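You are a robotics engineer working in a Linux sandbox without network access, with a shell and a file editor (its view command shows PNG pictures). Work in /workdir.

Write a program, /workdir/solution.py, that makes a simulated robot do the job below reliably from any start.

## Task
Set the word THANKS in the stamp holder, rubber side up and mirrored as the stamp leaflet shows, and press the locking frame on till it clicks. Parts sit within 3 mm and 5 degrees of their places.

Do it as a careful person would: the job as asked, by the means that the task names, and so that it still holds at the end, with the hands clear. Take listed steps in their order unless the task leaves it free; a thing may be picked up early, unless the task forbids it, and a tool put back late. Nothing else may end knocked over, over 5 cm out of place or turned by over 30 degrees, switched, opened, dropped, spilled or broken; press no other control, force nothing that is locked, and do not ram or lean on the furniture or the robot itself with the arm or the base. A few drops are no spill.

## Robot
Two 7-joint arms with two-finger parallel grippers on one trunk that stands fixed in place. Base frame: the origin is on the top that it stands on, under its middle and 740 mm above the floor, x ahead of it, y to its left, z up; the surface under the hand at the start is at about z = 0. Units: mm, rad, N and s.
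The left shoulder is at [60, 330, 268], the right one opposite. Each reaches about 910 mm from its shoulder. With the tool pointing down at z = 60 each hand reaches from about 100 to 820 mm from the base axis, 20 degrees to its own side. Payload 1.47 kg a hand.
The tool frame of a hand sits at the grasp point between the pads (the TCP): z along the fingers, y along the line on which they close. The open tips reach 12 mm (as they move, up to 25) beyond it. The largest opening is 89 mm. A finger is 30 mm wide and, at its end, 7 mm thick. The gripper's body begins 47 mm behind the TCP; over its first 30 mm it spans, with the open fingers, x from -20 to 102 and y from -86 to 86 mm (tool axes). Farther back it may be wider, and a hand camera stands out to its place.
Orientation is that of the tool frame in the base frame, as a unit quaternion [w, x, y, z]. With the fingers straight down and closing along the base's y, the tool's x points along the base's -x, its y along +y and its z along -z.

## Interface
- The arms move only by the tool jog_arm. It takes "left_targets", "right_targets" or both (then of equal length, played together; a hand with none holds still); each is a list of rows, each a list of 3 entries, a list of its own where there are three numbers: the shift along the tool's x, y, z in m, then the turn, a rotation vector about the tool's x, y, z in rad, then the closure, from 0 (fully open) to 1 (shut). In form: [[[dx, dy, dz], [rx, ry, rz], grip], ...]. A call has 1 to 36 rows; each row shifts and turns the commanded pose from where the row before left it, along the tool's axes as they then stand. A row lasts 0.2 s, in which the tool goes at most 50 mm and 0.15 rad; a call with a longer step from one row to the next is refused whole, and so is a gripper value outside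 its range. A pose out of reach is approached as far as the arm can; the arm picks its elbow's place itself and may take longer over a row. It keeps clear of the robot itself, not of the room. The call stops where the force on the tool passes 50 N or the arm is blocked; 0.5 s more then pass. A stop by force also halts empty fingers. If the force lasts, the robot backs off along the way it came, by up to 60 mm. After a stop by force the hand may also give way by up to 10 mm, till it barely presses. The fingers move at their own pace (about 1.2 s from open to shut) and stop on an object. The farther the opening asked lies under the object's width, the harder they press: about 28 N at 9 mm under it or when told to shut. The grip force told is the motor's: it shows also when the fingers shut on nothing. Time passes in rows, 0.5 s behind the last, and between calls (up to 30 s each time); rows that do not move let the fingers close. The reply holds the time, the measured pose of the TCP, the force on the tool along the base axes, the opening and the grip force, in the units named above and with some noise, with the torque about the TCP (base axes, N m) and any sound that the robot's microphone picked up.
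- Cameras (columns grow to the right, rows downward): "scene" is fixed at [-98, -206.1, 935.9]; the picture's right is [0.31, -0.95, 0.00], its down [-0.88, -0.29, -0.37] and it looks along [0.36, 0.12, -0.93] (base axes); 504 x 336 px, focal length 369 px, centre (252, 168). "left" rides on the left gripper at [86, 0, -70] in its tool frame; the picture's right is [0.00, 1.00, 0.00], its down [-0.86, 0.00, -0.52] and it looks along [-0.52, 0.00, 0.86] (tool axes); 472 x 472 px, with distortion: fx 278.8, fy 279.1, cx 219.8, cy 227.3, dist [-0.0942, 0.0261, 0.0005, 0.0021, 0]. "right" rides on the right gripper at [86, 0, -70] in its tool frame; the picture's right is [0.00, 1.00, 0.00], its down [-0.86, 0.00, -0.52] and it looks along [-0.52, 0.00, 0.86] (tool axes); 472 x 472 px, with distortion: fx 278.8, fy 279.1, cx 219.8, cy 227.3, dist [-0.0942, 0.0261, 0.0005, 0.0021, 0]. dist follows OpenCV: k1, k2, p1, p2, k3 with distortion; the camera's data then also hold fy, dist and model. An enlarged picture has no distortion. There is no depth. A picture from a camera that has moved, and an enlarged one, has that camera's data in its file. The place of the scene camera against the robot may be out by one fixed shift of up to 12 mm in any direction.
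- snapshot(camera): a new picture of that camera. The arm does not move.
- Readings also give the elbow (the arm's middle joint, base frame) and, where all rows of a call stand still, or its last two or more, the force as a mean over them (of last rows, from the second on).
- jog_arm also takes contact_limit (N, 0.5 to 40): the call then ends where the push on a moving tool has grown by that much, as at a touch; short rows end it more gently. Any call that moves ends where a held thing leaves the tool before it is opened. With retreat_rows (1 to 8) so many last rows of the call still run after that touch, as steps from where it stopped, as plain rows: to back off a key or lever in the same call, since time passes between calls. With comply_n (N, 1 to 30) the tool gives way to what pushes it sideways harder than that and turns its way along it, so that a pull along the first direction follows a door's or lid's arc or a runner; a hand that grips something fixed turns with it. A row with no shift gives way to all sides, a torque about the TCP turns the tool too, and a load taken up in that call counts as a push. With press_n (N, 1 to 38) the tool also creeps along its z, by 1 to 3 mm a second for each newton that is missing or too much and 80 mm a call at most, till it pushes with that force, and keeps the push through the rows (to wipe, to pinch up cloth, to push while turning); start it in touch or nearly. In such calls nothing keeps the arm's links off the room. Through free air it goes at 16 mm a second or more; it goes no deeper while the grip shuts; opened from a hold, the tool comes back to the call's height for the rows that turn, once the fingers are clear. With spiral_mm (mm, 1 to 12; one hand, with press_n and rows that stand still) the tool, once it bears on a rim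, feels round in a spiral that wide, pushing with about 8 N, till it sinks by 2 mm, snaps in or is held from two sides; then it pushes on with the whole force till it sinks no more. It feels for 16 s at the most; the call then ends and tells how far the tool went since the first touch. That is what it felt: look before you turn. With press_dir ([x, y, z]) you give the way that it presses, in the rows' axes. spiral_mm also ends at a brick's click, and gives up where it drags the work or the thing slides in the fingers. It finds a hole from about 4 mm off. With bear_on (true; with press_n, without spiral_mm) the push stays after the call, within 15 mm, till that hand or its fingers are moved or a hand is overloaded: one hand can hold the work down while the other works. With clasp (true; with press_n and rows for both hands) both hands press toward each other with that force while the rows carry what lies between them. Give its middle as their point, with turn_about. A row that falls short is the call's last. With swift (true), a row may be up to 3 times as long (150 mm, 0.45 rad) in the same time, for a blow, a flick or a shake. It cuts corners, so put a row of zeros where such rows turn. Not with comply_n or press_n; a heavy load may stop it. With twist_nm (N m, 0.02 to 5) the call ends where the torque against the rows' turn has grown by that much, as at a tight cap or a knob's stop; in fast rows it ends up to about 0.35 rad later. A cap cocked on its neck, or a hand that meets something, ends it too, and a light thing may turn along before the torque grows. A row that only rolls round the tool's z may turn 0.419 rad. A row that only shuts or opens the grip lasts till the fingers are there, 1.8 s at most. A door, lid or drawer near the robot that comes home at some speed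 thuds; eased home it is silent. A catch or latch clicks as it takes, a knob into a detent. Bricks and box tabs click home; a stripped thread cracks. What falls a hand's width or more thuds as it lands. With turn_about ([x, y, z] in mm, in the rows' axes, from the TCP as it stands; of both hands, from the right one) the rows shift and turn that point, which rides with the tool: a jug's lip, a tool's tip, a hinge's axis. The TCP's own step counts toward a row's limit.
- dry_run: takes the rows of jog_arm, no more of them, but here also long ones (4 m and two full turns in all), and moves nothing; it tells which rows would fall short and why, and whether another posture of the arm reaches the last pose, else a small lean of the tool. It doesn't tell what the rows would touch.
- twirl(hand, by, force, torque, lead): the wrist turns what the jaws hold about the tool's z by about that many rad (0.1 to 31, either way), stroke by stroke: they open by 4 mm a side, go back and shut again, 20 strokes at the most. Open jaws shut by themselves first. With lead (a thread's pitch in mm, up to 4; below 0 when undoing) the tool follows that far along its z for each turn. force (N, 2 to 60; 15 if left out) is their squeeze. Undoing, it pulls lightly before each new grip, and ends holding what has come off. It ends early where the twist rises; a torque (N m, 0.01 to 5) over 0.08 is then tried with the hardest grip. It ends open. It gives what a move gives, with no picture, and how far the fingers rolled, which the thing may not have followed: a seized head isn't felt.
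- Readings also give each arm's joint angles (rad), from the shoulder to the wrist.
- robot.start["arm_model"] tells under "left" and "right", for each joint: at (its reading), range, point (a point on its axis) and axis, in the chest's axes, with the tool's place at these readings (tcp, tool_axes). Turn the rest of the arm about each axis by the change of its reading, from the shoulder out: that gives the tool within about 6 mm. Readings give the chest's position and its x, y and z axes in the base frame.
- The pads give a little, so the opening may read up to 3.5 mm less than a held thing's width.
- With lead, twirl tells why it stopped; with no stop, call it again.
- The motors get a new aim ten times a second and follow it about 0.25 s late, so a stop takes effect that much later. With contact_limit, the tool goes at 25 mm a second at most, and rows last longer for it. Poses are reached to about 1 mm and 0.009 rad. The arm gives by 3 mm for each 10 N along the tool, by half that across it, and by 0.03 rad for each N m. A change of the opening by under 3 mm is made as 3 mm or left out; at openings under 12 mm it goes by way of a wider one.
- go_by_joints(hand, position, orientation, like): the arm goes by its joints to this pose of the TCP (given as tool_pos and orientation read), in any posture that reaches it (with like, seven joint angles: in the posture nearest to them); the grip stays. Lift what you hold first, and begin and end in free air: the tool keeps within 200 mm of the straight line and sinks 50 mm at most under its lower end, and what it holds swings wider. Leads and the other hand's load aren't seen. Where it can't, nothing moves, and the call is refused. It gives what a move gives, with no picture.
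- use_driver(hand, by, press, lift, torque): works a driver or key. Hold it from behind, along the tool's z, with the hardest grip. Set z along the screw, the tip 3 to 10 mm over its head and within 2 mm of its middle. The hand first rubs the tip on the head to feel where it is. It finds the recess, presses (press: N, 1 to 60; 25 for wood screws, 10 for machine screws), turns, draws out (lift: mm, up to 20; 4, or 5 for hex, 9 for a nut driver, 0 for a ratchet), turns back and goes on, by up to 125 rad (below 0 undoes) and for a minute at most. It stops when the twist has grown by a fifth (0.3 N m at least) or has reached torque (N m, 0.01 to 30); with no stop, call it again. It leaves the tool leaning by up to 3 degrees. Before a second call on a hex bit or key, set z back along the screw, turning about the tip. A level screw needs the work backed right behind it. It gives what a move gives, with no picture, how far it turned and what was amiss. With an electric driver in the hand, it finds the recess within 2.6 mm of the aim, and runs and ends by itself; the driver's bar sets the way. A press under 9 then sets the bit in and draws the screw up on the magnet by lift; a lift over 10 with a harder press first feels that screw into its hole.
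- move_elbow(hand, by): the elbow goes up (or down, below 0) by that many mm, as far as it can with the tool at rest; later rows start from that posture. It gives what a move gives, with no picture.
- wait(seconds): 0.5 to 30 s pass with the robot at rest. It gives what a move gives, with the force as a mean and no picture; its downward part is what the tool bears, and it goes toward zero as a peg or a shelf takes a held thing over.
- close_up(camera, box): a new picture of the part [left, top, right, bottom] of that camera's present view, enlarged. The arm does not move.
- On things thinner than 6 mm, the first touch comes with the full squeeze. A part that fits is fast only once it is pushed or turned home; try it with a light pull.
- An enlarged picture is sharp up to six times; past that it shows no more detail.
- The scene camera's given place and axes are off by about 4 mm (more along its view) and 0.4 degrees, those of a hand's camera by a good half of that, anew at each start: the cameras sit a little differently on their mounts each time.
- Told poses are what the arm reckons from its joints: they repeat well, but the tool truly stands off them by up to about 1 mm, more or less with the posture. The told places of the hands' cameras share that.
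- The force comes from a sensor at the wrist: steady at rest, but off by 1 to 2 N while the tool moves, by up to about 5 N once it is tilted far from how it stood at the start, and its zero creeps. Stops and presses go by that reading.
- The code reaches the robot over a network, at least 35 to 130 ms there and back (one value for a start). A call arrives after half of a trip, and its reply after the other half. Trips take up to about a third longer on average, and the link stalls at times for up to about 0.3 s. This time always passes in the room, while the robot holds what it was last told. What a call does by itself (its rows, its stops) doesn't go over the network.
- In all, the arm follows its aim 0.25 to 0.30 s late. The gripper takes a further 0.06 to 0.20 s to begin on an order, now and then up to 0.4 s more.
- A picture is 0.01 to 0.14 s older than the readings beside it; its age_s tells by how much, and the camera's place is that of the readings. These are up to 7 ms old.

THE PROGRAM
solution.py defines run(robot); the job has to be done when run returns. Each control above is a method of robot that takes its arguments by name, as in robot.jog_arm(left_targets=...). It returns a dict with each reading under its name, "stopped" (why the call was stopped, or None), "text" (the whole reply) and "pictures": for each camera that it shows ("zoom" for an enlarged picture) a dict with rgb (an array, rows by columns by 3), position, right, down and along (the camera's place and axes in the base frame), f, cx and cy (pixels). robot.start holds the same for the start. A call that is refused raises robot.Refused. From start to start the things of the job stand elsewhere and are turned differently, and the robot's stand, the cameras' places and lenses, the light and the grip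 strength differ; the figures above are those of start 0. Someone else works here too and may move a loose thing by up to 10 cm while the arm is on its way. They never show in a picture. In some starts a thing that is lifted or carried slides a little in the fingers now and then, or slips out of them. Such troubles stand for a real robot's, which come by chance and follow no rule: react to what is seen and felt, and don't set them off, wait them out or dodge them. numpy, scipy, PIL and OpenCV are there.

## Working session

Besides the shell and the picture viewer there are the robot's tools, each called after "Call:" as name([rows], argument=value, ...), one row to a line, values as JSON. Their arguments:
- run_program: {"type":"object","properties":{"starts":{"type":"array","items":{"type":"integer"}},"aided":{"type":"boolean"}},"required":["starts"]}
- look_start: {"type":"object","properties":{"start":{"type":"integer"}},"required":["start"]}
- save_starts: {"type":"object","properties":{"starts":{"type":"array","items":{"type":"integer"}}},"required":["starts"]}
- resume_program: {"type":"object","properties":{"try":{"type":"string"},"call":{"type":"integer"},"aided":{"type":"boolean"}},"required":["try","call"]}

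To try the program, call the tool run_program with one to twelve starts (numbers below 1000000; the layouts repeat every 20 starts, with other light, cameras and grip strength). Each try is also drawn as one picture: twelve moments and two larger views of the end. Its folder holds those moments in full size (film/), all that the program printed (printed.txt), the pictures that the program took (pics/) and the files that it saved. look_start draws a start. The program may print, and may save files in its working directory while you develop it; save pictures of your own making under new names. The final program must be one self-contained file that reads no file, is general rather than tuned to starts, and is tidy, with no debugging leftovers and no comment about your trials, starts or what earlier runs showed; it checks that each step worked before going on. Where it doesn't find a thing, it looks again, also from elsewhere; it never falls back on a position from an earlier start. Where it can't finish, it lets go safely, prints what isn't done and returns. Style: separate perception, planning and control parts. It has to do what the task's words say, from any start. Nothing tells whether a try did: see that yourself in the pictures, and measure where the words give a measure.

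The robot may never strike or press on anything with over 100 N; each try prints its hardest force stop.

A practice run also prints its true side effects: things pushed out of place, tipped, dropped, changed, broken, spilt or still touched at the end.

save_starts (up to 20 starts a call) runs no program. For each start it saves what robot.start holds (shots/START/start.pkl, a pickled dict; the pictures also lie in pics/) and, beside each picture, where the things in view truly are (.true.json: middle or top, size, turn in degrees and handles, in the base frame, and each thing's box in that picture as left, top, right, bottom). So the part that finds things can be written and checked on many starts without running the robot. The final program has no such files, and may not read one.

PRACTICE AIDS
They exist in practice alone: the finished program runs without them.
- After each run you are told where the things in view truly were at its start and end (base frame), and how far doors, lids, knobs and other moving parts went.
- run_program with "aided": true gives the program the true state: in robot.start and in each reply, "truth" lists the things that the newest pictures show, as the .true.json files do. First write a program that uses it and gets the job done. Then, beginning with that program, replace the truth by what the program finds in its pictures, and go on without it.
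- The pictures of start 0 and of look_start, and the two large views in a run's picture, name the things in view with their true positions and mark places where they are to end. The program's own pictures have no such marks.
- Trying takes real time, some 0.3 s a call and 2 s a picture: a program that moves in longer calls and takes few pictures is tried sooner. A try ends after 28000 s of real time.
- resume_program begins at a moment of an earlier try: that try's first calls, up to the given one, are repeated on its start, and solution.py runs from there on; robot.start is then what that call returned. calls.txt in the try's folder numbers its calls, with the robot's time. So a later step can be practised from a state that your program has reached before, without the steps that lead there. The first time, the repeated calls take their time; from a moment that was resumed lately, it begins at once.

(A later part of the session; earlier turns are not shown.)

```bash
cd /workdir; for r in 062_start120 063_start125; do echo == $r; grep -v "^  jog\|^  swing\|snap\|^bar\|^holder\|^seated\|^  peg\|^calib\|^lined\|^survey\|^frame" runs/$r/log.txt | sed 's/^fallen \[[^]]*\]/fallen/' | cut -c1-150 | head -110; done
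```

```text
== 062_start120
offset [-0.02 -0.79  0.  ] [array([ 85.68,   0.01, -70.42]), array([ 85.77,  -0.  , -70.16]), array([ 85.75,  -0.03, -70.68]), array([ 85.77,   0.02, 
mount [-0.31 -1.72  3.65] [-0.01 -0.    0.01] [208.73  -1.2   10.11]
fallen [294.4   -1.35  22.68] [-0.01 -0.    1.  ] 0.90 -0.56
hover frame insert right [-0.  -0.  33.5] 60.00
held [-0.29 -0.65  0.32] [0.48 0.03 0.11] 0.78 552
DROP {'name': 'locking frame', 'centre': [270.0, 3.0, 18.0], 'size': [176.0, 46.0, 16.0], 'yaw': -94.0, 'tilt': 180, 'foot_top_z': [10.0, 26.0]}
MISHAP Mishap('dropped')
fallen [269.03   1.65  12.86] [-0. -0. -1.] 0.95 -0.15
offset [ 0.9  -0.23  0.  ] [array([ 85.46,   0.04, -69.81]), array([ 85.47,  -0.09, -69.54]), array([ 85.43,   0.04, -69.89]), array([ 85.52,  -0.03, 
mount [-1.2  -2.17 -3.2 ] [-0.19 -0.03 -0.03] [209.77   0.14   9.89]
hover frame drag right [ -0.   0. -11.] 0
HOOK [0.63 0.  ] [ -0.   0. -11.]
fallen [295.76  -0.51  13.1 ] [ 0.01  0.   -1.  ] 0.88 -0.09
hover frame flip left [-0.   0.  -9.4] 60.00
held [ 1.94 -0.06  0.81] [ 0.13  0.04 -0.07] 0.73 539
held [ 0.05  0.1  -0.03] [ 0.38  0.   -0.02] 0.65 537
PASSED True 46.00
set down lay [296.02  -1.27  10.  ]
held [ 0.15 -0.76 -0.49] [0.27 0.1  0.36] 0.73 659
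hover frame insert right [ 0.   0.  33.5] 60.00
held [ 0.33 -0.55  0.24] [ 0.14 -0.01  0.09] 0.77 551
DROP {'name': 'locking frame', 'centre': [212.0, 0.0, 47.0], 'size': [176.0, 46.0, 16.0], 'yaw': -89.0, 'tilt': 46, 'foot_top_z': [25.0, 69.0]}
MISHAP Mishap('dropped')
fallen [215.52  -0.58  50.6 ] [0.72 0.01 0.7 ] 0.81 -0.10
hover frame nudge right [  0.   -45.64  14.12] 0
HOOK [0.71 0.  ] [  0.   -45.64  14.12]
fallen [240.42  -1.42  27.77] [0.67 0.   0.75] 0.86 -0.61
hover frame drag right [ 0.   -2.3  34.36] 0
HOOK [0.29 0.01] [ 0.   -2.3  34.36]
fallen [249.3   -2.9   26.52] [-0.43  0.01 -0.9 ] 0.79 -0.31
hover frame drag right [ 0.   0.  -8.5] 0
HOOK [1.47 0.  ] [ 0.   0.  -8.5]
fallen [261.86  -1.08  22.84] [ 0. -0.  1.] 0.96 -0.32
hover frame drag right [ 0.   0.  34.5] 0
HOOK [0.6 0. ] [ 0.   0.  34.5]
fallen [288.71  -1.67  23.13] [-0.01 -0.    1.  ] 0.90 -0.22
hover frame insert right [-0.   0.  33.5] 60.00
held [-0.15 -0.73  0.31] [ 0.33 -0.05  0.13] 0.78 550
DROP {'name': 'locking frame', 'centre': [286.0, -5.0, 18.0], 'size': [176.0, 46.0, 16.0], 'yaw': -88.0, 'tilt': 180, 'foot_top_z': [10.0, 26.0]}
MISHAP Mishap('dropped')
fallen [284.96  -6.48  12.56] [ 0.01  0.   -1.  ] 0.92 -0.67
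hover frame flip left [-0.   0.  -9.4] 60.00
held [ 1.91 -0.21  0.64] [0.64 0.1  0.01] 0.71 535
held [ 0.01  0.05 -0.02] [ 0.25  0.02 -0.05] 0.66 535
PASSED True 46.00
set down lay [286.02  -1.24  10.  ]
held [ 0.38 -1.03 -0.66] [0.67 0.16 0.19] 0.74 662
hover frame insert right [ 0.   0.  33.5] 60.00
held [ 0.16 -0.69 -0.14] [ 0.23 -0.03  0.35] 0.77 554
DROP {'name': 'locking frame', 'centre': [163.0, -9.0, 28.0], 'size': [176.0, 46.0, 16.0], 'yaw': -90.0, 'tilt': 150, 'foot_top_z': [10.0, 47.0]}
MISHAP Mishap('dropped')
fallen [165.52  -9.31  24.03] [ 0.49 -0.   -0.87] 0.79 -0.35
hover frame drag right [ 0.   -8.1  -6.74] 0
HOOK [3.59 0.  ] [ 0.   -8.1  -6.74]
fallen [150.8   -6.47  12.61] [-0.01 -0.   -1.  ] 0.67 -0.78
hover frame drag right [  0.   0. -11.] 0
HOOK [0.35 0.01] [  0.   0. -11.]
fallen [122.79  -7.31  12.4 ] [-0.01 -0.   -1.  ] 0.65 -0.92
hover frame drag right [  0.   0. -11.] 0
HOOK [0.54 0.  ] [  0.   0. -11.]
fallen [105.34  -8.02  11.63] [ 0.34 -0.   -0.94] 0.91 0.53
MISHAP Mishap('no grasp was found for the frame')
MISHAP Mishap('no grasp was found for the frame')
MISHAP Mishap('no grasp was found for the frame')
MISHAP Mishap('no grasp was found for the frame')
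MISHAP Mishap('no grasp was found for the frame')
MISHAP Mishap('no grasp was found for the frame')
MISHAP Mishap('no grasp was found for the frame')
MISHAP Mishap('no grasp was found for the frame')
== 063_start125
offset [-0.41  0.58  0.  ] [array([ 85.68,   0.04, -70.29]), array([ 85.85,   0.06, -70.16]), array([ 85.8 ,   0.16, -70.32])]
mount [0.89 0.27 6.65] [-0.2   0.06  0.  ] [308.98 -49.55  10.08]
hover frame insert right [ 0.   0.  33.5] 60.00
held [0.32 0.12 0.2 ] [-0.19 -0.18 -0.09] 0.77 533
DROP {'name': 'locking frame', 'centre': [370.0, -55.0, 18.0], 'size': [176.0, 46.0, 16.0], 'yaw': -88.0, 'tilt': 180, 'foot_top_z': [10.0, 26.0]}
MISHAP Mishap('dropped')
fallen [369.63 -54.83  12.87] [-0.  0. -1.] 0.96 -0.37
offset [-0.69 -0.28  0.  ] [array([ 85.55,  -0.09, -69.84]), array([ 85.53,   0.11, -69.84]), array([ 85.48,  -0.01, -69.69]), array([ 85.66,   0.13, 
mount [ 0.33 -3.23  1.59] [-0.03  0.01  0.04] [308.52 -50.43  10.04]
hover frame drag right [  0.   0. -11.] 0
HOOK [0.47 0.01] [  0.   0. -11.]
fallen [396.39 -53.63  13.19] [ 0.01  0.   -1.  ] 0.93 -0.12
hover frame flip left [-0.   0.  -9.4] 60.00
held [-0.25  0.11 -0.23] [ 0.51  0.02 -0.18] 0.83 526
held [0.   0.13 0.01] [ 0.43 -0.01  0.09] 0.77 525
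PASSED True 46.00
set down lay [397.02 -48.84  10.  ]
held [ 0.97 -0.28  2.02] [ 0.45  0.09 -0.19] 0.72 642
hover frame insert right [ 0.   0.  33.5] 60.00
held [ 0.11 -0.3   0.3 ] [ 0.37 -0.2   0.05] 0.77 531
DROP {'name': 'locking frame', 'centre': [282.0, -50.0, 25.0], 'size': [176.0, 46.0, 16.0], 'yaw': -90.0, 'tilt': 45, 'foot_top_z': [3.0, 47.0]}
MISHAP Mishap('dropped')
fallen [278.3  -49.91  28.22] [ 0.7   0.   -0.71] 0.91 -1.25
hover frame drag right [-12.    -3.93 -12.17] 0
HOOK [0.62 0.  ] [-12.    -3.93 -12.17]
fallen [274.7  -51.14  27.32] [ 0.5   0.01 -0.87] 0.90 -1.01
hover frame drag right [ 0.   0.  -8.5] 0
HOOK [0.57 0.  ] [ 0.   0.  -8.5]
hover frame drag right [ 0.   0.  -8.5] 0
hover frame drag right [ 0.   0.  -8.5] 0
HOOK [0.47 0.  ] [ 0.   0.  -8.5]
hover frame drag right [-0.   0.  34.5] 0
HOOK [1.01 0.  ] [-0.   0.  34.5]
hover frame insert right [ 0.   0.  33.5] 60.00
held [-0.02 -0.03  0.26] [ 0.15 -0.02 -0.08] 0.69 528
DROP {'name': 'locking frame', 'centre': [374.0, -45.0, 18.0], 'size': [176.0, 46.0, 16.0], 'yaw': -89.0, 'tilt': 180, 'foot_top_z': [10.0, 26.0]}
MISHAP Mishap('dropped')
fallen [373.56 -44.79  12.88] [ 0.  0. -1.] 0.96 -0.22
hover frame drag right [  0.   0. -11.] 0
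HOOK [0.7 0. ] [  0.   0. -11.]
fallen [401.22 -44.63  13.16] [ 0.01  0.   -1.  ] 0.94 -0.08
hover frame flip left [-0.   0.  -9.4] 60.00
held [-0.49  0.15  0.32] [ 0.31  0.02 -0.13] 0.81 528
held [-0.03  0.15  0.02] [0.48 0.01 0.08] 0.77 524
PASSED True 46.00
set down lay [397.02 -48.84  10.  ]
held [ 1.01 -0.1   2.04] [0.29 0.11 0.01] 0.73 644
hover frame insert right [ 0.   0.  33.5] 60.00
held [0.41 0.11 0.59] [ 0.02 -0.18  0.19] 0.78 528
DROP {'name': 'locking frame', 'centre': [251.0, -54.0, 18.0], 'size': [176.0, 46.0, 16.0], 'yaw': -90.0, 'tilt': 180, 'foot_top_z': [10.0, 26.0]}
MISHAP Mishap('dropped')
fallen [250.71 -53.46  11.65] [-0.01 -0.   -1.  ] 0.62 -1.74
hover frame drag right [  0.   0. -11.] 0
HOOK [0.91 0.  ] [  0.   0. -11.]
fallen [223.46 -53.88  11.68] [-0.01  0.   -1.  ] 0.63 -1.49
hover frame drag right [  0.   0. -11.] 0
HOOK [0.55 0.  ] [  0.   0. -11.]
fallen [202.78 -54.13   8.7 ] [ 0.31  0.   -0.95] 0.82 -1.60
  out of reach right [195.38 -54.23  31.53] [ 0.31  0.   -0.95]
hover frame drag right [  0.   0. -11.] 0
HOOK [0.94 0.  ] [  0.   0. -11.]
fallen [201.32 -45.56  23.9 ] [-0.15  0.01  0.99] 0.39 1.63
fallen [190.51 -49.82   9.5 ] [ 0.2   0.01 -0.98] 0.36 -0.02
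fallen [188.9  -61.17   7.48] [ 0.19 -0.   -0.98] 0.39 0.09
MISHAP Mishap('not properly in the holder: K')
fallen [189.22 -52.03   7.85] [ 0.19  0.01 -0.98] 0.36 -0.10
fallen [191.47 -54.56  13.91] [-0.01  0.    1.  ] 0.27 0.71
fallen [188.58 -61.35   6.95] [ 0.18 -0.   -0.98] 0.39 -0.12
hover S stand right tip [-7.5 -0.  20.8] tool z [ 0.  0. -1.] [310.99   8.87  21.03] [1.77 0.  ] 0.93
held [-0.98  0.11  1.22] [ 0.05 -0.21 -0.39] 0.90 145
set down stand [238.  72.  10.]
held [-0.25  0.06  0.25] [-0.11  0.06 -0.04] 0.93 146
hover K insert right tip [-4.5 -0.  24.8] tool z [-0.  0. -1.] [310.82 -14.63  21.  ] [1.04 0.  ] 0.69
held [-1.    0.42  1.13] [ 0.01 -0.13 -0.1 ] 0.89 156
held [-0.09  0.05  0.08] [-0.09 -0.06 -0.14] 0.87 154
room 4.07 1.00
held [ 0.17 -0.06 -0.19] [ 0.12 -0.02  0.07] 0.92 154
PLUNGE [0 0] [-0.23  0.7  -0.16]
hover S insert right tip [-4.5 -0.  24.8] tool z [-0. -0. -1.] [238.21  72.57  10.  ] [0.61 0.  ] 0.88
held [-0.11  0.28  0.18] [-0.23 -0.08 -0.15] 0.99 162
held [ 0.18 -0.01 -0.2 ] [ 0.01 -0.02 -0.1 ] 0.98 162
room 2.90 1.00
held [ 0.06 -0.01 -0.06] [-0.01 -0.02  0.01] 0.98 164
PLUNGE [0 0] [-0.01 -0.29  0.04]
MISHAP Mishap('the frame was not found')
fallen [189.62 -51.82   8.27] [ 0.19  0.   -0.98] 0.36 -0.16
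fallen [191.39 -41.74  10.65] [ 0.21 -0.01 -0.98] 0.29 1.26
fallen [188.56 -60.91   6.81] [ 0.18  0.01 -0.98] 0.36 -0.81
MISHAP Mishap('the frame was not found')
fallen [189.84 -51.77   8.66] [ 0.19  0.   -0.98] 0.36 -0.16
fallen [190.98 -49.96  10.24] [ 0.2   0.02 -0.98] 0.36 0.28
fallen [188.79 -61.7    7.39] [ 0.18 -0.   -0.98] 0.39 0.19
MISHAP Mishap('the frame was not found')
fallen [189.26 -51.95   7.89] [ 0.19  0.   -0.98] 0.36 -0.11
fallen [191.36 -50.14  10.77] [ 0.21  0.02 -0.98] 0.34 0.67
fallen [191.4 -52.9  13.7] [ 0. -0. -1.] 0.26 0.60
MISHAP Mishap('the frame was not found')
fallen [189.57 -52.13   8.1 ] [ 0.19  0.01 -0.98] 0.36 -0.18
fallen [191.38 -50.15  10.83] [ 0.21  0.01 -0.98] 0.34 0.95
fallen [191.64  26.69  19.9 ] [-0.62 -0.   -0.79] 0.25 0.86
MISHAP Mishap('the frame was not found')
fallen [189.32 -52.02   7.86] [ 0.19  0.01 -0.98] 0.35 -0.16
fallen [190.54 -49.71   9.63] [ 0.2   0.02 -0.98] 0.36 0.01
fallen [189.1  -58.07   7.75] [ 0.18 -0.01 -0.98] 0.41 -0.18
MISHAP Mishap('the frame was not found')
fallen [202.27 -45.05  24.95] [-0.15  0.01  0.99] 0.36 2.83
fallen [191.81 -50.61  11.63] [ 0.21  0.01 -0.98] 0.30 1.95
fallen [186.42 -60.02  -0.12] [ 0. -0. -1.] 0.41 -3.23
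MISHAP Mishap('the frame was not found')
fallen [189.31 -51.78   7.7 ] [ 0.19  0.   -0.98] 0.35 -0.26
```

```bash
cd /workdir; ls; ls dev; ls dev/src; wc -l dev/src/*; cat dev/build.sh; cat dev/exp.sh
```

```text
dev
pics
runs
shots
solution.py
start0
_e.py
a.png
b.png
base0.py
build.sh
c1.txt
c2.txt
col.py
col2.py
col3.py
data.py
dims.py
dumps.py
e1.py
e2.py
ed.py
ed.sh
env.sh
exp.sh
fix.pkl
fl.sh
letters.pkl
lg.sh
log.txt
m0.png
m1.png
mk_res.py
mont.py
o1.txt
o2.txt
ov.py
sol.py
sol_old.py
src
src_bak_ctx10a
src_bak_ctx10b
src_bak_ctx4
src_bak_ctx5a
src_bak_ctx6a
src_bak_ctx7a
src_bak_ctx7b
src_bak_ctx8a
src_bak_ctx8b
src_bak_ctx9a
src_bak_ctx9b
t10.py
t11.py
t12.py
t13.py
t14.py
t15.py
t16.py
t17.py
t18.py
t19.py
t2.py
t20.py
t21.py
t3.py
t4.py
t5.py
t6.py
t7.py
t8.py
t9.py
t_back.py
t_cover.py
t_fallen.py
t_find.py
t_held.py
t_held2.py
t_held2_lib.py
t_held3.py
t_hover.py
t_lint.py
t_ng.py
t_ng2.py
t_park.py
t_peg.py
t_peg2.py
t_pk.py
t_pk2.py
t_pk3.py
t_plan.py
t_real.py
t_reg.py
t_room.py
t_room2.py
t_route.py
t_route2.py
t_route3.py
t_seat.py
t_starts.py
t_sw10.py
t_sw2.py
t_sw3.py
t_sw4.py
t_sw5.py
t_sw6.py
t_sw7.py
t_sw8.py
t_sw9.py
t_swings.py
t_tmp.py
t_view.py
x_common.py
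x_drop.py
x_drop2.py
x_pegdrop.py
x_res.py
x_res2.py
x_swing.py
x_swing2.py
x_swing3.py
x_swing4.py
x_tmp.py
p1_base.py
p2_fit.py
p3_find.py
p4_scene.py
p5_plan.py
p6_control.py
p7_job.py
p9_dev.py
   352 dev/src/p1_base.py
   186 dev/src/p2_fit.py
   423 dev/src/p3_find.py
    76 dev/src/p4_scene.py
   703 dev/src/p5_plan.py
   177 dev/src/p6_control.py
   773 dev/src/p7_job.py
    26 dev/src/p9_dev.py
  2716 total
#!/bin/bash
# build.sh: dev build -> sol.py and ../solution.py ; build.sh final: strip DEV lines
cd /workdir/dev; cat src/p*.py > sol.py
if [ "$1" = final ]; then grep -v '# DEV$' sol.py > ../solution.py; else cp sol.py ../solution.py; fi
#!/bin/bash
cd /workdir/dev; ./build.sh; cat $1 >> ../solution.py
```

```bash
cd /workdir/dev; cat src/p1_base.py
```

```text
"""Set THANKS in the stamp holder, mirrored as the leaflet shows, and click the locking frame on.

Parts of the program: geometry, the kit, perception, planning, control, the job.
Lengths are in mm, angles in rad, poses are 4 x 4 matrices in the base frame.
"""
import collections
import functools
import heapq
import itertools
import math
import re
from dataclasses import dataclass

import cv2
import numpy as np
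from scipy.optimize import least_squares
from scipy.spatial.transform import Rotation

# ======================================================================================
# Geometry
# ======================================================================================

X, Y, Z = np.eye(3)
DEG = np.pi / 180


def turn(vector):
    """The rotation matrix of a rotation vector."""
    x, y, z = map(float, vector)
    angle = math.sqrt(x * x + y * y + z * z) + 1e-12
    a, b = math.sin(angle) / angle, 2 * (math.sin(angle / 2) / angle) ** 2
    return np.array([[1 - b * (y * y + z * z), b * x * y - a * z, b * x * z + a * y],
                     [b * x * y + a * z, 1 - b * (x * x + z * z), b * y * z - a * x],
                     [b * x * z - a * y, b * y * z + a * x, 1 - b * (x * x + y * y)]])


def turn_vector(matrix):
    """The rotation vector of a rotation matrix or a pose."""
    axis = np.array([matrix[2, 1] - matrix[1, 2], matrix[0, 2] - matrix[2, 0], matrix[1, 0] - matrix[0, 1]]) / 2
    sine, cosine = math.hypot(*axis) + 1e-12, (matrix[0, 0] + matrix[1, 1] + matrix[2, 2] - 1) / 2
    return axis * math.atan2(sine, cosine) / sine if cosine > -0.9 else Rotation.from_matrix(matrix[:3, :3]).as_rotvec()


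def pose(axes=None, at=(0, 0, 0)):
    result = np.eye(4)
    if axes is not None:
        result[:3, :3] = axes
    result[:3, 3] = at
    return result


def level_pose(x, y, z, yaw):
    return pose(turn(Z * yaw), (x, y, z))


def shifted(start, shift):
    return pose(start[:3, :3], start[:3, 3] + shift)


def inverse(a):
    return pose(a[:3, :3].T, -a[:3, :3].T @ a[:3, 3])


def apply(a, points):
    return np.asarray(points, float) @ a[:3, :3].T + a[:3, 3]


def unit(vector):
    return vector / (np.linalg.norm(vector, axis=-1, keepdims=True) + 1e-12)


def wrap(angle):
    return (angle + np.pi) % (2 * np.pi) - np.pi


def heading(vector):
    return float(np.arctan2(vector[1], vector[0]))


def angle_between(a, b):
    return float(np.arccos(np.clip(unit(a) @ unit(b), -1, 1)))


def blend(a, b, share):
    return pose(a[:3, :3] @ turn(share * turn_vector(inverse(a) @ b)), a[:3, 3] + share * (b[:3, 3] - a[:3, 3]))


def gap(a, b):
    """Distance and angle between two poses."""
    return math.dist(a[:3, 3], b[:3, 3]), math.acos(min(1.0, max(-1.0, (np.vdot(a[:3, :3], b[:3, :3]) - 1) / 2)))


def is_near(a, b, distance, degrees):
    apart, angle = gap(a, b)
    return apart < distance and angle < degrees * DEG


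class Box:
    """A cuboid, given by two corners in a frame of its own."""

    SIGNS = np.array(list(itertools.product((-1, 1), repeat=3)))

    def __init__(self, low, high, frame=None):
        low, high = np.array(low, float), np.array(high, float)
        self.half = np.abs(high - low) / 2
        self.pose = (np.eye(4) if frame is None else frame) @ pose(at=(low + high) / 2)

    def placed(self, frame, grown=0.0):
        return Box(-self.half - grown, self.half + grown, frame @ self.pose)

    def distance(self, points):
        excess = np.abs(apply(inverse(self.pose), points)) - self.half
        return np.linalg.norm(np.maximum(excess, 0), axis=-1) + np.minimum(excess.max(-1), 0)

    def hides(self, points, eye):
        """Whether the box lies between the eye and each point."""
        local = inverse(self.pose)
        start = apply(local, points)
        way = apply(local, eye) - start
        way[np.abs(way) < 1e-9] = 1e-9
        a, b = (-self.half - start) / way, (self.half - start) / way
        enter, leave = np.minimum(a, b).max(-1), np.maximum(a, b).min(-1)
        return (enter < leave) & (leave > 0) & (enter < 1)

    def corners(self):
        return apply(self.pose, self.SIGNS * self.half)

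    def skin(self, step):
        """Points on the surface, at most a step apart."""
        ticks = [np.linspace(-h, h, int(np.ceil(2 * h / step)) + 1) for h in self.half]
        grid = np.stack(np.meshgrid(*ticks), -1).reshape(-1, 3)
        return apply(self.pose, grid[(np.abs(grid) > self.half - 1e-6).any(1)])


class Shape:
    """A solid as boxes, and as the edges that a camera sees of it.

    Each edge point has a direction and the normals of the two faces that meet in it. It shows when
    the number of these faces that look at the eye lies in its range. With light_top, the first
    face is lighter than what lies beyond the edge. A real edge may lie off by the shape's play.
    """

    RIDGE, OUTLINE, GROOVE = (1, 2), (1, 1), (2, 2)

    def __init__(self, step, light_top=False, play=0.2):
        self.step, self.light_top, self.play = step, light_top, play
        self.boxes = []
        self.table = np.zeros((0, 14))

    def line(self, start, end, face_a, face_b, shows):
        start, end = np.array(start, float), np.array(end, float)
        count = max(2, int(round(np.linalg.norm(end - start) / self.step)))
        points = start + np.outer((np.arange(count) + 0.5) / count, end - start)
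        rest = np.r_[unit(end - start), face_a, face_b, shows]
        self.table = np.vstack([self.table, np.hstack([points, np.tile(rest, (count, 1))])])

    def ring(self, half, z, radius, face, shows, middle=(0, 0), sides=(X, -X, Y, -Y), outward=1):
        """The straight parts of a level rectangle with rounded corners."""
        half = np.r_[half, 0]
        for side in sides:
            along = np.cross(Z, side)
            centre = np.r_[middle, z] + side * half
            reach = along * (np.abs(along) @ half - radius - 0.3)
            self.line(centre - reach, centre + reach, face, outward * side, shows)

    def uprights(self, half, low, high, radius, middle=(0, 0)):
        """The outlines of the four rounded upright corners of a prism."""
        for angle in (np.arange(12) + 0.5) * np.pi / 6:
            out, before, after = (turn(Z * (angle + d)) @ X for d in (0, -np.pi / 12, np.pi / 12))
            foot = np.r_[middle, 0] + np.sign(out) * (np.r_[half, 0] - radius) * (1, 1, 0) + radius * out
            self.line(foot + Z * (low + 0.5), foot + Z * (high - 0.5), before, after, self.OUTLINE)

    def block(self, half, low, high, middle=(0, 0)):
        self.boxes.append(Box(np.r_[np.subtract(middle, half), low], np.r_[np.add(middle, half), high]))

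    def edges_seen(self, eye):
        """Points, directions and outward directions of the edges that show from an eye in the shape's frame."""
        return self._edges_seen(tuple(3 * np.round(eye / 3)))

    @functools.lru_cache(maxsize=512)
    def _edges_seen(self, eye):
        view = eye - self.table[:, :3]
        facing = sum(np.einsum('ij,ij->i', self.table[:, k:k + 3], view) > 0 for k in (6, 9))
        rows = self.table[(facing >= self.table[:, 12]) & (facing <= self.table[:, 13])]
        for box in self.boxes:
            rows = rows[~box.placed(np.eye(4), -0.45).hides(rows[:, :3], eye)]
        return rows[:, :3], rows[:, 3:6], rows[:, 9:12]

    def solids(self, at, grown=0.0):
        return [box.placed(at, grown) for box in self.boxes]


# ======================================================================================
# The kit
# ======================================================================================
# Each part's frame lies in the middle of its underside, z up. A peg's letter has its top
# toward +y. The holder's x runs along the row toward the word's first letter.

WORD = 'THANKS'
BOARD_HALF, MAT_TOP, RAIL_WIDTH, RAIL_TOP = (220.0, 115.0), 10.0, 12.5, 28.0
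PEG_FOOT, PEG_BODY, PEG_PAD, PEG_LETTER = (10.0, 12.0), (10.0, 9.0), (8.8, 7.8), (6.0, 6.6)
PEG_SHOULDER, PEG_BODY_TOP, PEG_PAD_TOP, PEG_HEIGHT = 11.6, 33.0, 34.2, 35.6
HOLDER_HALF, HOLDER_HEIGHT = (83.8, 23.0), 22.0
POCKET_HALF, POCKET_PITCH, POCKET_DEPTH = (10.3, 12.3), 23.1, 12.0
FRAME_HALF, FRAME_WINDOW = (88.0, 23.0), (68.3, 9.5)
FRAME_TAB, FRAME_HEIGHT = 10.0, 16.0
LEAFLET_HALF_WIDTH, LEAFLET_DEPTH, LEAFLET_HEIGHT, LEAFLET_LEAN = 210.0, 195.0, 265.0, 28 * DEG

MAT_COLOUR, WOOD_COLOUR, POCKET_COLOUR = (87, 105, 96), (165, 132, 93), (80, 63, 44)
PAPER_COLOUR, TABLE_COLOUR, HEAD_COLOUR = (195, 195, 195), (167, 155, 134), (135, 128, 125)
# Each peg's paint: its hue, the leeway in hue, and the saturations between which a pixel comes to count.
PAINTS = {'T': (8, 25, 0.18, 0.30), 'H': (83, 12, 0.55, 0.75), 'A': (162, 39, 0.29, 0.41),
          'N': (-116, 20, 0.35, 0.50), 'K': (61, 12, 0.66, 0.80), 'S': (-53, 33, 0.24, 0.37)}

STROKE_WIDTH = 2.35
_S_HALF = [(-3.9, 3.9), (-2.2, 5.2), (0, 5.5), (2.4, 5.1), (3.8, 3.9), (4.15, 2.4), (3.2, 0.8), (0, 0)]
STROKES = {
    'T': [[(-5, 5.5), (5, 5.5)], [(0, 5.5), (0, -5.5)]],
    'H': [[(-4.5, -5.5), (-4.5, 5.5)], [(4.5, -5.5), (4.5, 5.5)], [(-4.5, 0), (4.5, 0)]],
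    'A': [[(-5, -5.5), (0, 5.5), (5, -5.5)], [(-3.5, -2.4), (3.5, -2.4)]],
    'N': [[(-4.5, 5.5), (-4.5, -5.5), (4.5, 5.5), (4.5, -5.5)]],
    'K': [[(4, -5.5), (4, 5.5)], [(4, -1.1), (-4.5, 5.5)], [(1.2, 1.1), (-4.7, -5.5)]],
    'S': [_S_HALF, [(-x, -y) for x, y in _S_HALF]],
}
SAME_UPSIDE_DOWN = 'HNS'


def pocket_x(index):
    return (2.5 - index) * POCKET_PITCH


def seat(letter):
    """A letter's place in the holder's frame."""
    return pose(at=(pocket_x(WORD.index(letter)), 0, HOLDER_HEIGHT - POCKET_DEPTH))


def on_mat(part):
    return level_pose(*part[:2, 3], MAT_TOP, heading(part[:3, 0]))


def add_letter(shape, letter, at=np.eye(4)):
    """The raised strokes on a peg's pad, with the edges that lie clear of the other strokes."""
    boxes, edges = [], Shape(shape.step)
    for stroke in STROKES[letter]:
        for start, end in zip(stroke, stroke[1:]):
            way = np.subtract(end, start)
            frame, length, half = at @ level_pose(*start, 0, heading(way)), np.linalg.norm(way), STROKE_WIDTH / 2
            boxes.append(Box((0, -half, PEG_PAD_TOP - 1), (length, half, PEG_HEIGHT + 1), frame))
            for side in (-1, 1):
                for z, shows in ((PEG_PAD_TOP, Shape.GROOVE), (PEG_HEIGHT, Shape.OUTLINE)):
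                    ends = apply(frame, [(0, side * half, z), (length, side * half, z)])
                    edges.line(*ends, Z, side * frame[:3, 1], shows)
    clear = np.all([box.distance(edges.table[:, :3]) > -0.15 for box in boxes], axis=0)
    shape.table = np.vstack([shape.table, edges.table[clear]])
    shape.boxes += [Box(-box.half + Z, box.half - Z, box.pose) for box in boxes]
    return shape


def make_peg(letter=None):
    shape = Shape(1.0)
    shape.block(PEG_FOOT, 0, PEG_SHOULDER)
    shape.block(PEG_BODY, PEG_SHOULDER, PEG_BODY_TOP)
    shape.block(PEG_PAD, PEG_BODY_TOP, PEG_PAD_TOP)
    if letter:
        add_letter(shape, letter)
    else:
        shape.block(PEG_LETTER, PEG_PAD_TOP, PEG_HEIGHT)
    shape.ring(PEG_FOOT, 0, 1.2, -Z, Shape.RIDGE)
    shape.ring(PEG_FOOT, PEG_SHOULDER, 1.2, Z, Shape.RIDGE, sides=(Y, -Y))
    shape.ring(PEG_BODY, PEG_SHOULDER, 1.2, Z, Shape.GROOVE, sides=(Y, -Y))
    shape.ring(PEG_BODY, PEG_BODY_TOP, 1.2, Z, Shape.RIDGE)
    shape.ring(PEG_PAD, PEG_BODY_TOP, 1.0, Z, Shape.GROOVE)
    shape.ring(PEG_PAD, PEG_PAD_TOP, 1.0, Z, Shape.RIDGE)
    shape.uprights(PEG_FOOT, 0, PEG_SHOULDER, 1.2)
    shape.uprights(PEG_BODY, PEG_SHOULDER, PEG_BODY_TOP, 1.2)
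    return shape


def make_holder():
    shape = Shape(2.0, light_top=True)
    shape.block(HOLDER_HALF, 0, HOLDER_HEIGHT)
    shape.ring(HOLDER_HALF, HOLDER_HEIGHT, 3.0, Z, Shape.RIDGE)
    for index in range(len(WORD)):
        shape.ring(POCKET_HALF, HOLDER_HEIGHT, 0.5, Z, Shape.RIDGE, (pocket_x(index), 0), outward=-1)
    return shape


def make_row():
    """The heads of the pegs when all are seated, in the holder's frame."""
    shape, floor = Shape(1.5, play=0.45), HOLDER_HEIGHT - POCKET_DEPTH
    for index, letter in enumerate(WORD):
        middle = (pocket_x(index), 0)
        add_letter(shape, letter, seat(letter))
        shape.block(PEG_BODY, HOLDER_HEIGHT, floor + PEG_BODY_TOP, middle)
        shape.block(PEG_PAD, floor + PEG_BODY_TOP, floor + PEG_PAD_TOP, middle)
        shape.ring(PEG_BODY, floor + PEG_BODY_TOP, 1.2, Z, Shape.RIDGE, middle)
        shape.ring(PEG_PAD, floor + PEG_BODY_TOP, 1.0, Z, Shape.GROOVE, middle)
        shape.ring(PEG_PAD, floor + PEG_PAD_TOP, 1.0, Z, Shape.RIDGE, middle)
    return shape


def make_frame():
    shape = Shape(2.0, light_top=True)
    rail = (FRAME_HALF[1] - FRAME_WINDOW[1]) / 2
    end = (FRAME_HALF[0] - FRAME_WINDOW[0]) / 2
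    for sign in (-1, 1):
        shape.block((FRAME_HALF[0], rail), FRAME_TAB, FRAME_HEIGHT, (0, sign * (FRAME_HALF[1] - rail)))
        shape.block((end, FRAME_HALF[1]), FRAME_TAB, FRAME_HEIGHT, (sign * (FRAME_HALF[0] - end), 0))
        shape.block((1.8, 13), 0, FRAME_TAB, (sign * (FRAME_HALF[0] - 1.8), 0))
    for z, face in ((FRAME_HEIGHT, Z), (FRAME_TAB, -Z)):
        shape.ring(FRAME_HALF, z, 3.0, face, Shape.RIDGE)
        shape.ring(FRAME_WINDOW, z, 0.5, face, Shape.RIDGE, outward=-1)
    return shape


def make_board():
    shape = Shape(5.0)
    shape.block(BOARD_HALF, 0, MAT_TOP)
    mat_half = (BOARD_HALF[0] - RAIL_WIDTH, BOARD_HALF[1])
    shape.ring(mat_half, MAT_TOP, 0, Z, Shape.RIDGE, sides=(Y, -Y))
    shape.ring(mat_half, MAT_TOP, 0, Z, Shape.GROOVE, sides=(X, -X), outward=-1)
    for sign in (-1, 1):
        half, middle = (RAIL_WIDTH / 2, BOARD_HALF[1]), (sign * (BOARD_HALF[0] - RAIL_WIDTH / 2), 0)
        shape.block(half, MAT_TOP, RAIL_TOP, middle)
        shape.ring(half, RAIL_TOP, 0, Z, Shape.RIDGE, middle, sides=(X, -X))
    return shape


def make_leaflet():
    """The leaflet on its stand; its frame lies in the middle of its lower edge, y away from the robot."""
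    shape = Shape(5.0)
    half = LEAFLET_HALF_WIDTH + 80  # its ends are found only roughly
    for top in np.linspace(0, LEAFLET_HEIGHT, 19)[1:]:
        front = (top - LEAFLET_HEIGHT / 18) * np.tan(LEAFLET_LEAN)
        shape.boxes.append(Box((-half, front, 0), (half, LEAFLET_DEPTH, top)))
    return shape


PEG, HOLDER, ROW, FRAME = make_peg(), make_holder(), make_row(), make_frame()
BOARD, LEAFLET = make_board(), make_leaflet()
LETTERS = {letter: add_letter(Shape(0.7), letter) for letter in WORD}
LETTERED = {letter: make_peg(letter) for letter in WORD}
PEG_MIDDLE = np.array([0, 0, PEG_HEIGHT / 2])
PEG_CORNERS = np.vstack([box.corners() for box in PEG.boxes])
SKIN_DEPTH = 1.5
PEG_SKIN = np.vstack([box.skin(6) for box in PEG.solids(np.eye(4), -SKIN_DEPTH)[:2]] + [Z * (PEG_HEIGHT - SKIN_DEPTH)])
FRAME_CORNERS = np.array([(x * FRAME_WINDOW[0], y * FRAME_WINDOW[1], FRAME_TAB) for x in (-1, 1) for y in (-1, 1)])
FRAME_SKIN = np.vstack([box.skin(6) for box in FRAME.solids(np.eye(4), -SKIN_DEPTH)])
FRAME_MIDDLE = Z * (FRAME_TAB + FRAME_HEIGHT) / 2
FRAME_OVER = pose(turn(X * np.pi), 2 * FRAME_MIDDLE)  # turns the frame over and leaves its plate in place
FRAME_SEAT = pose(at=(0, 0, HOLDER_HEIGHT - FRAME_TAB))
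HALF_TURN = pose(turn(Z * np.pi))
```

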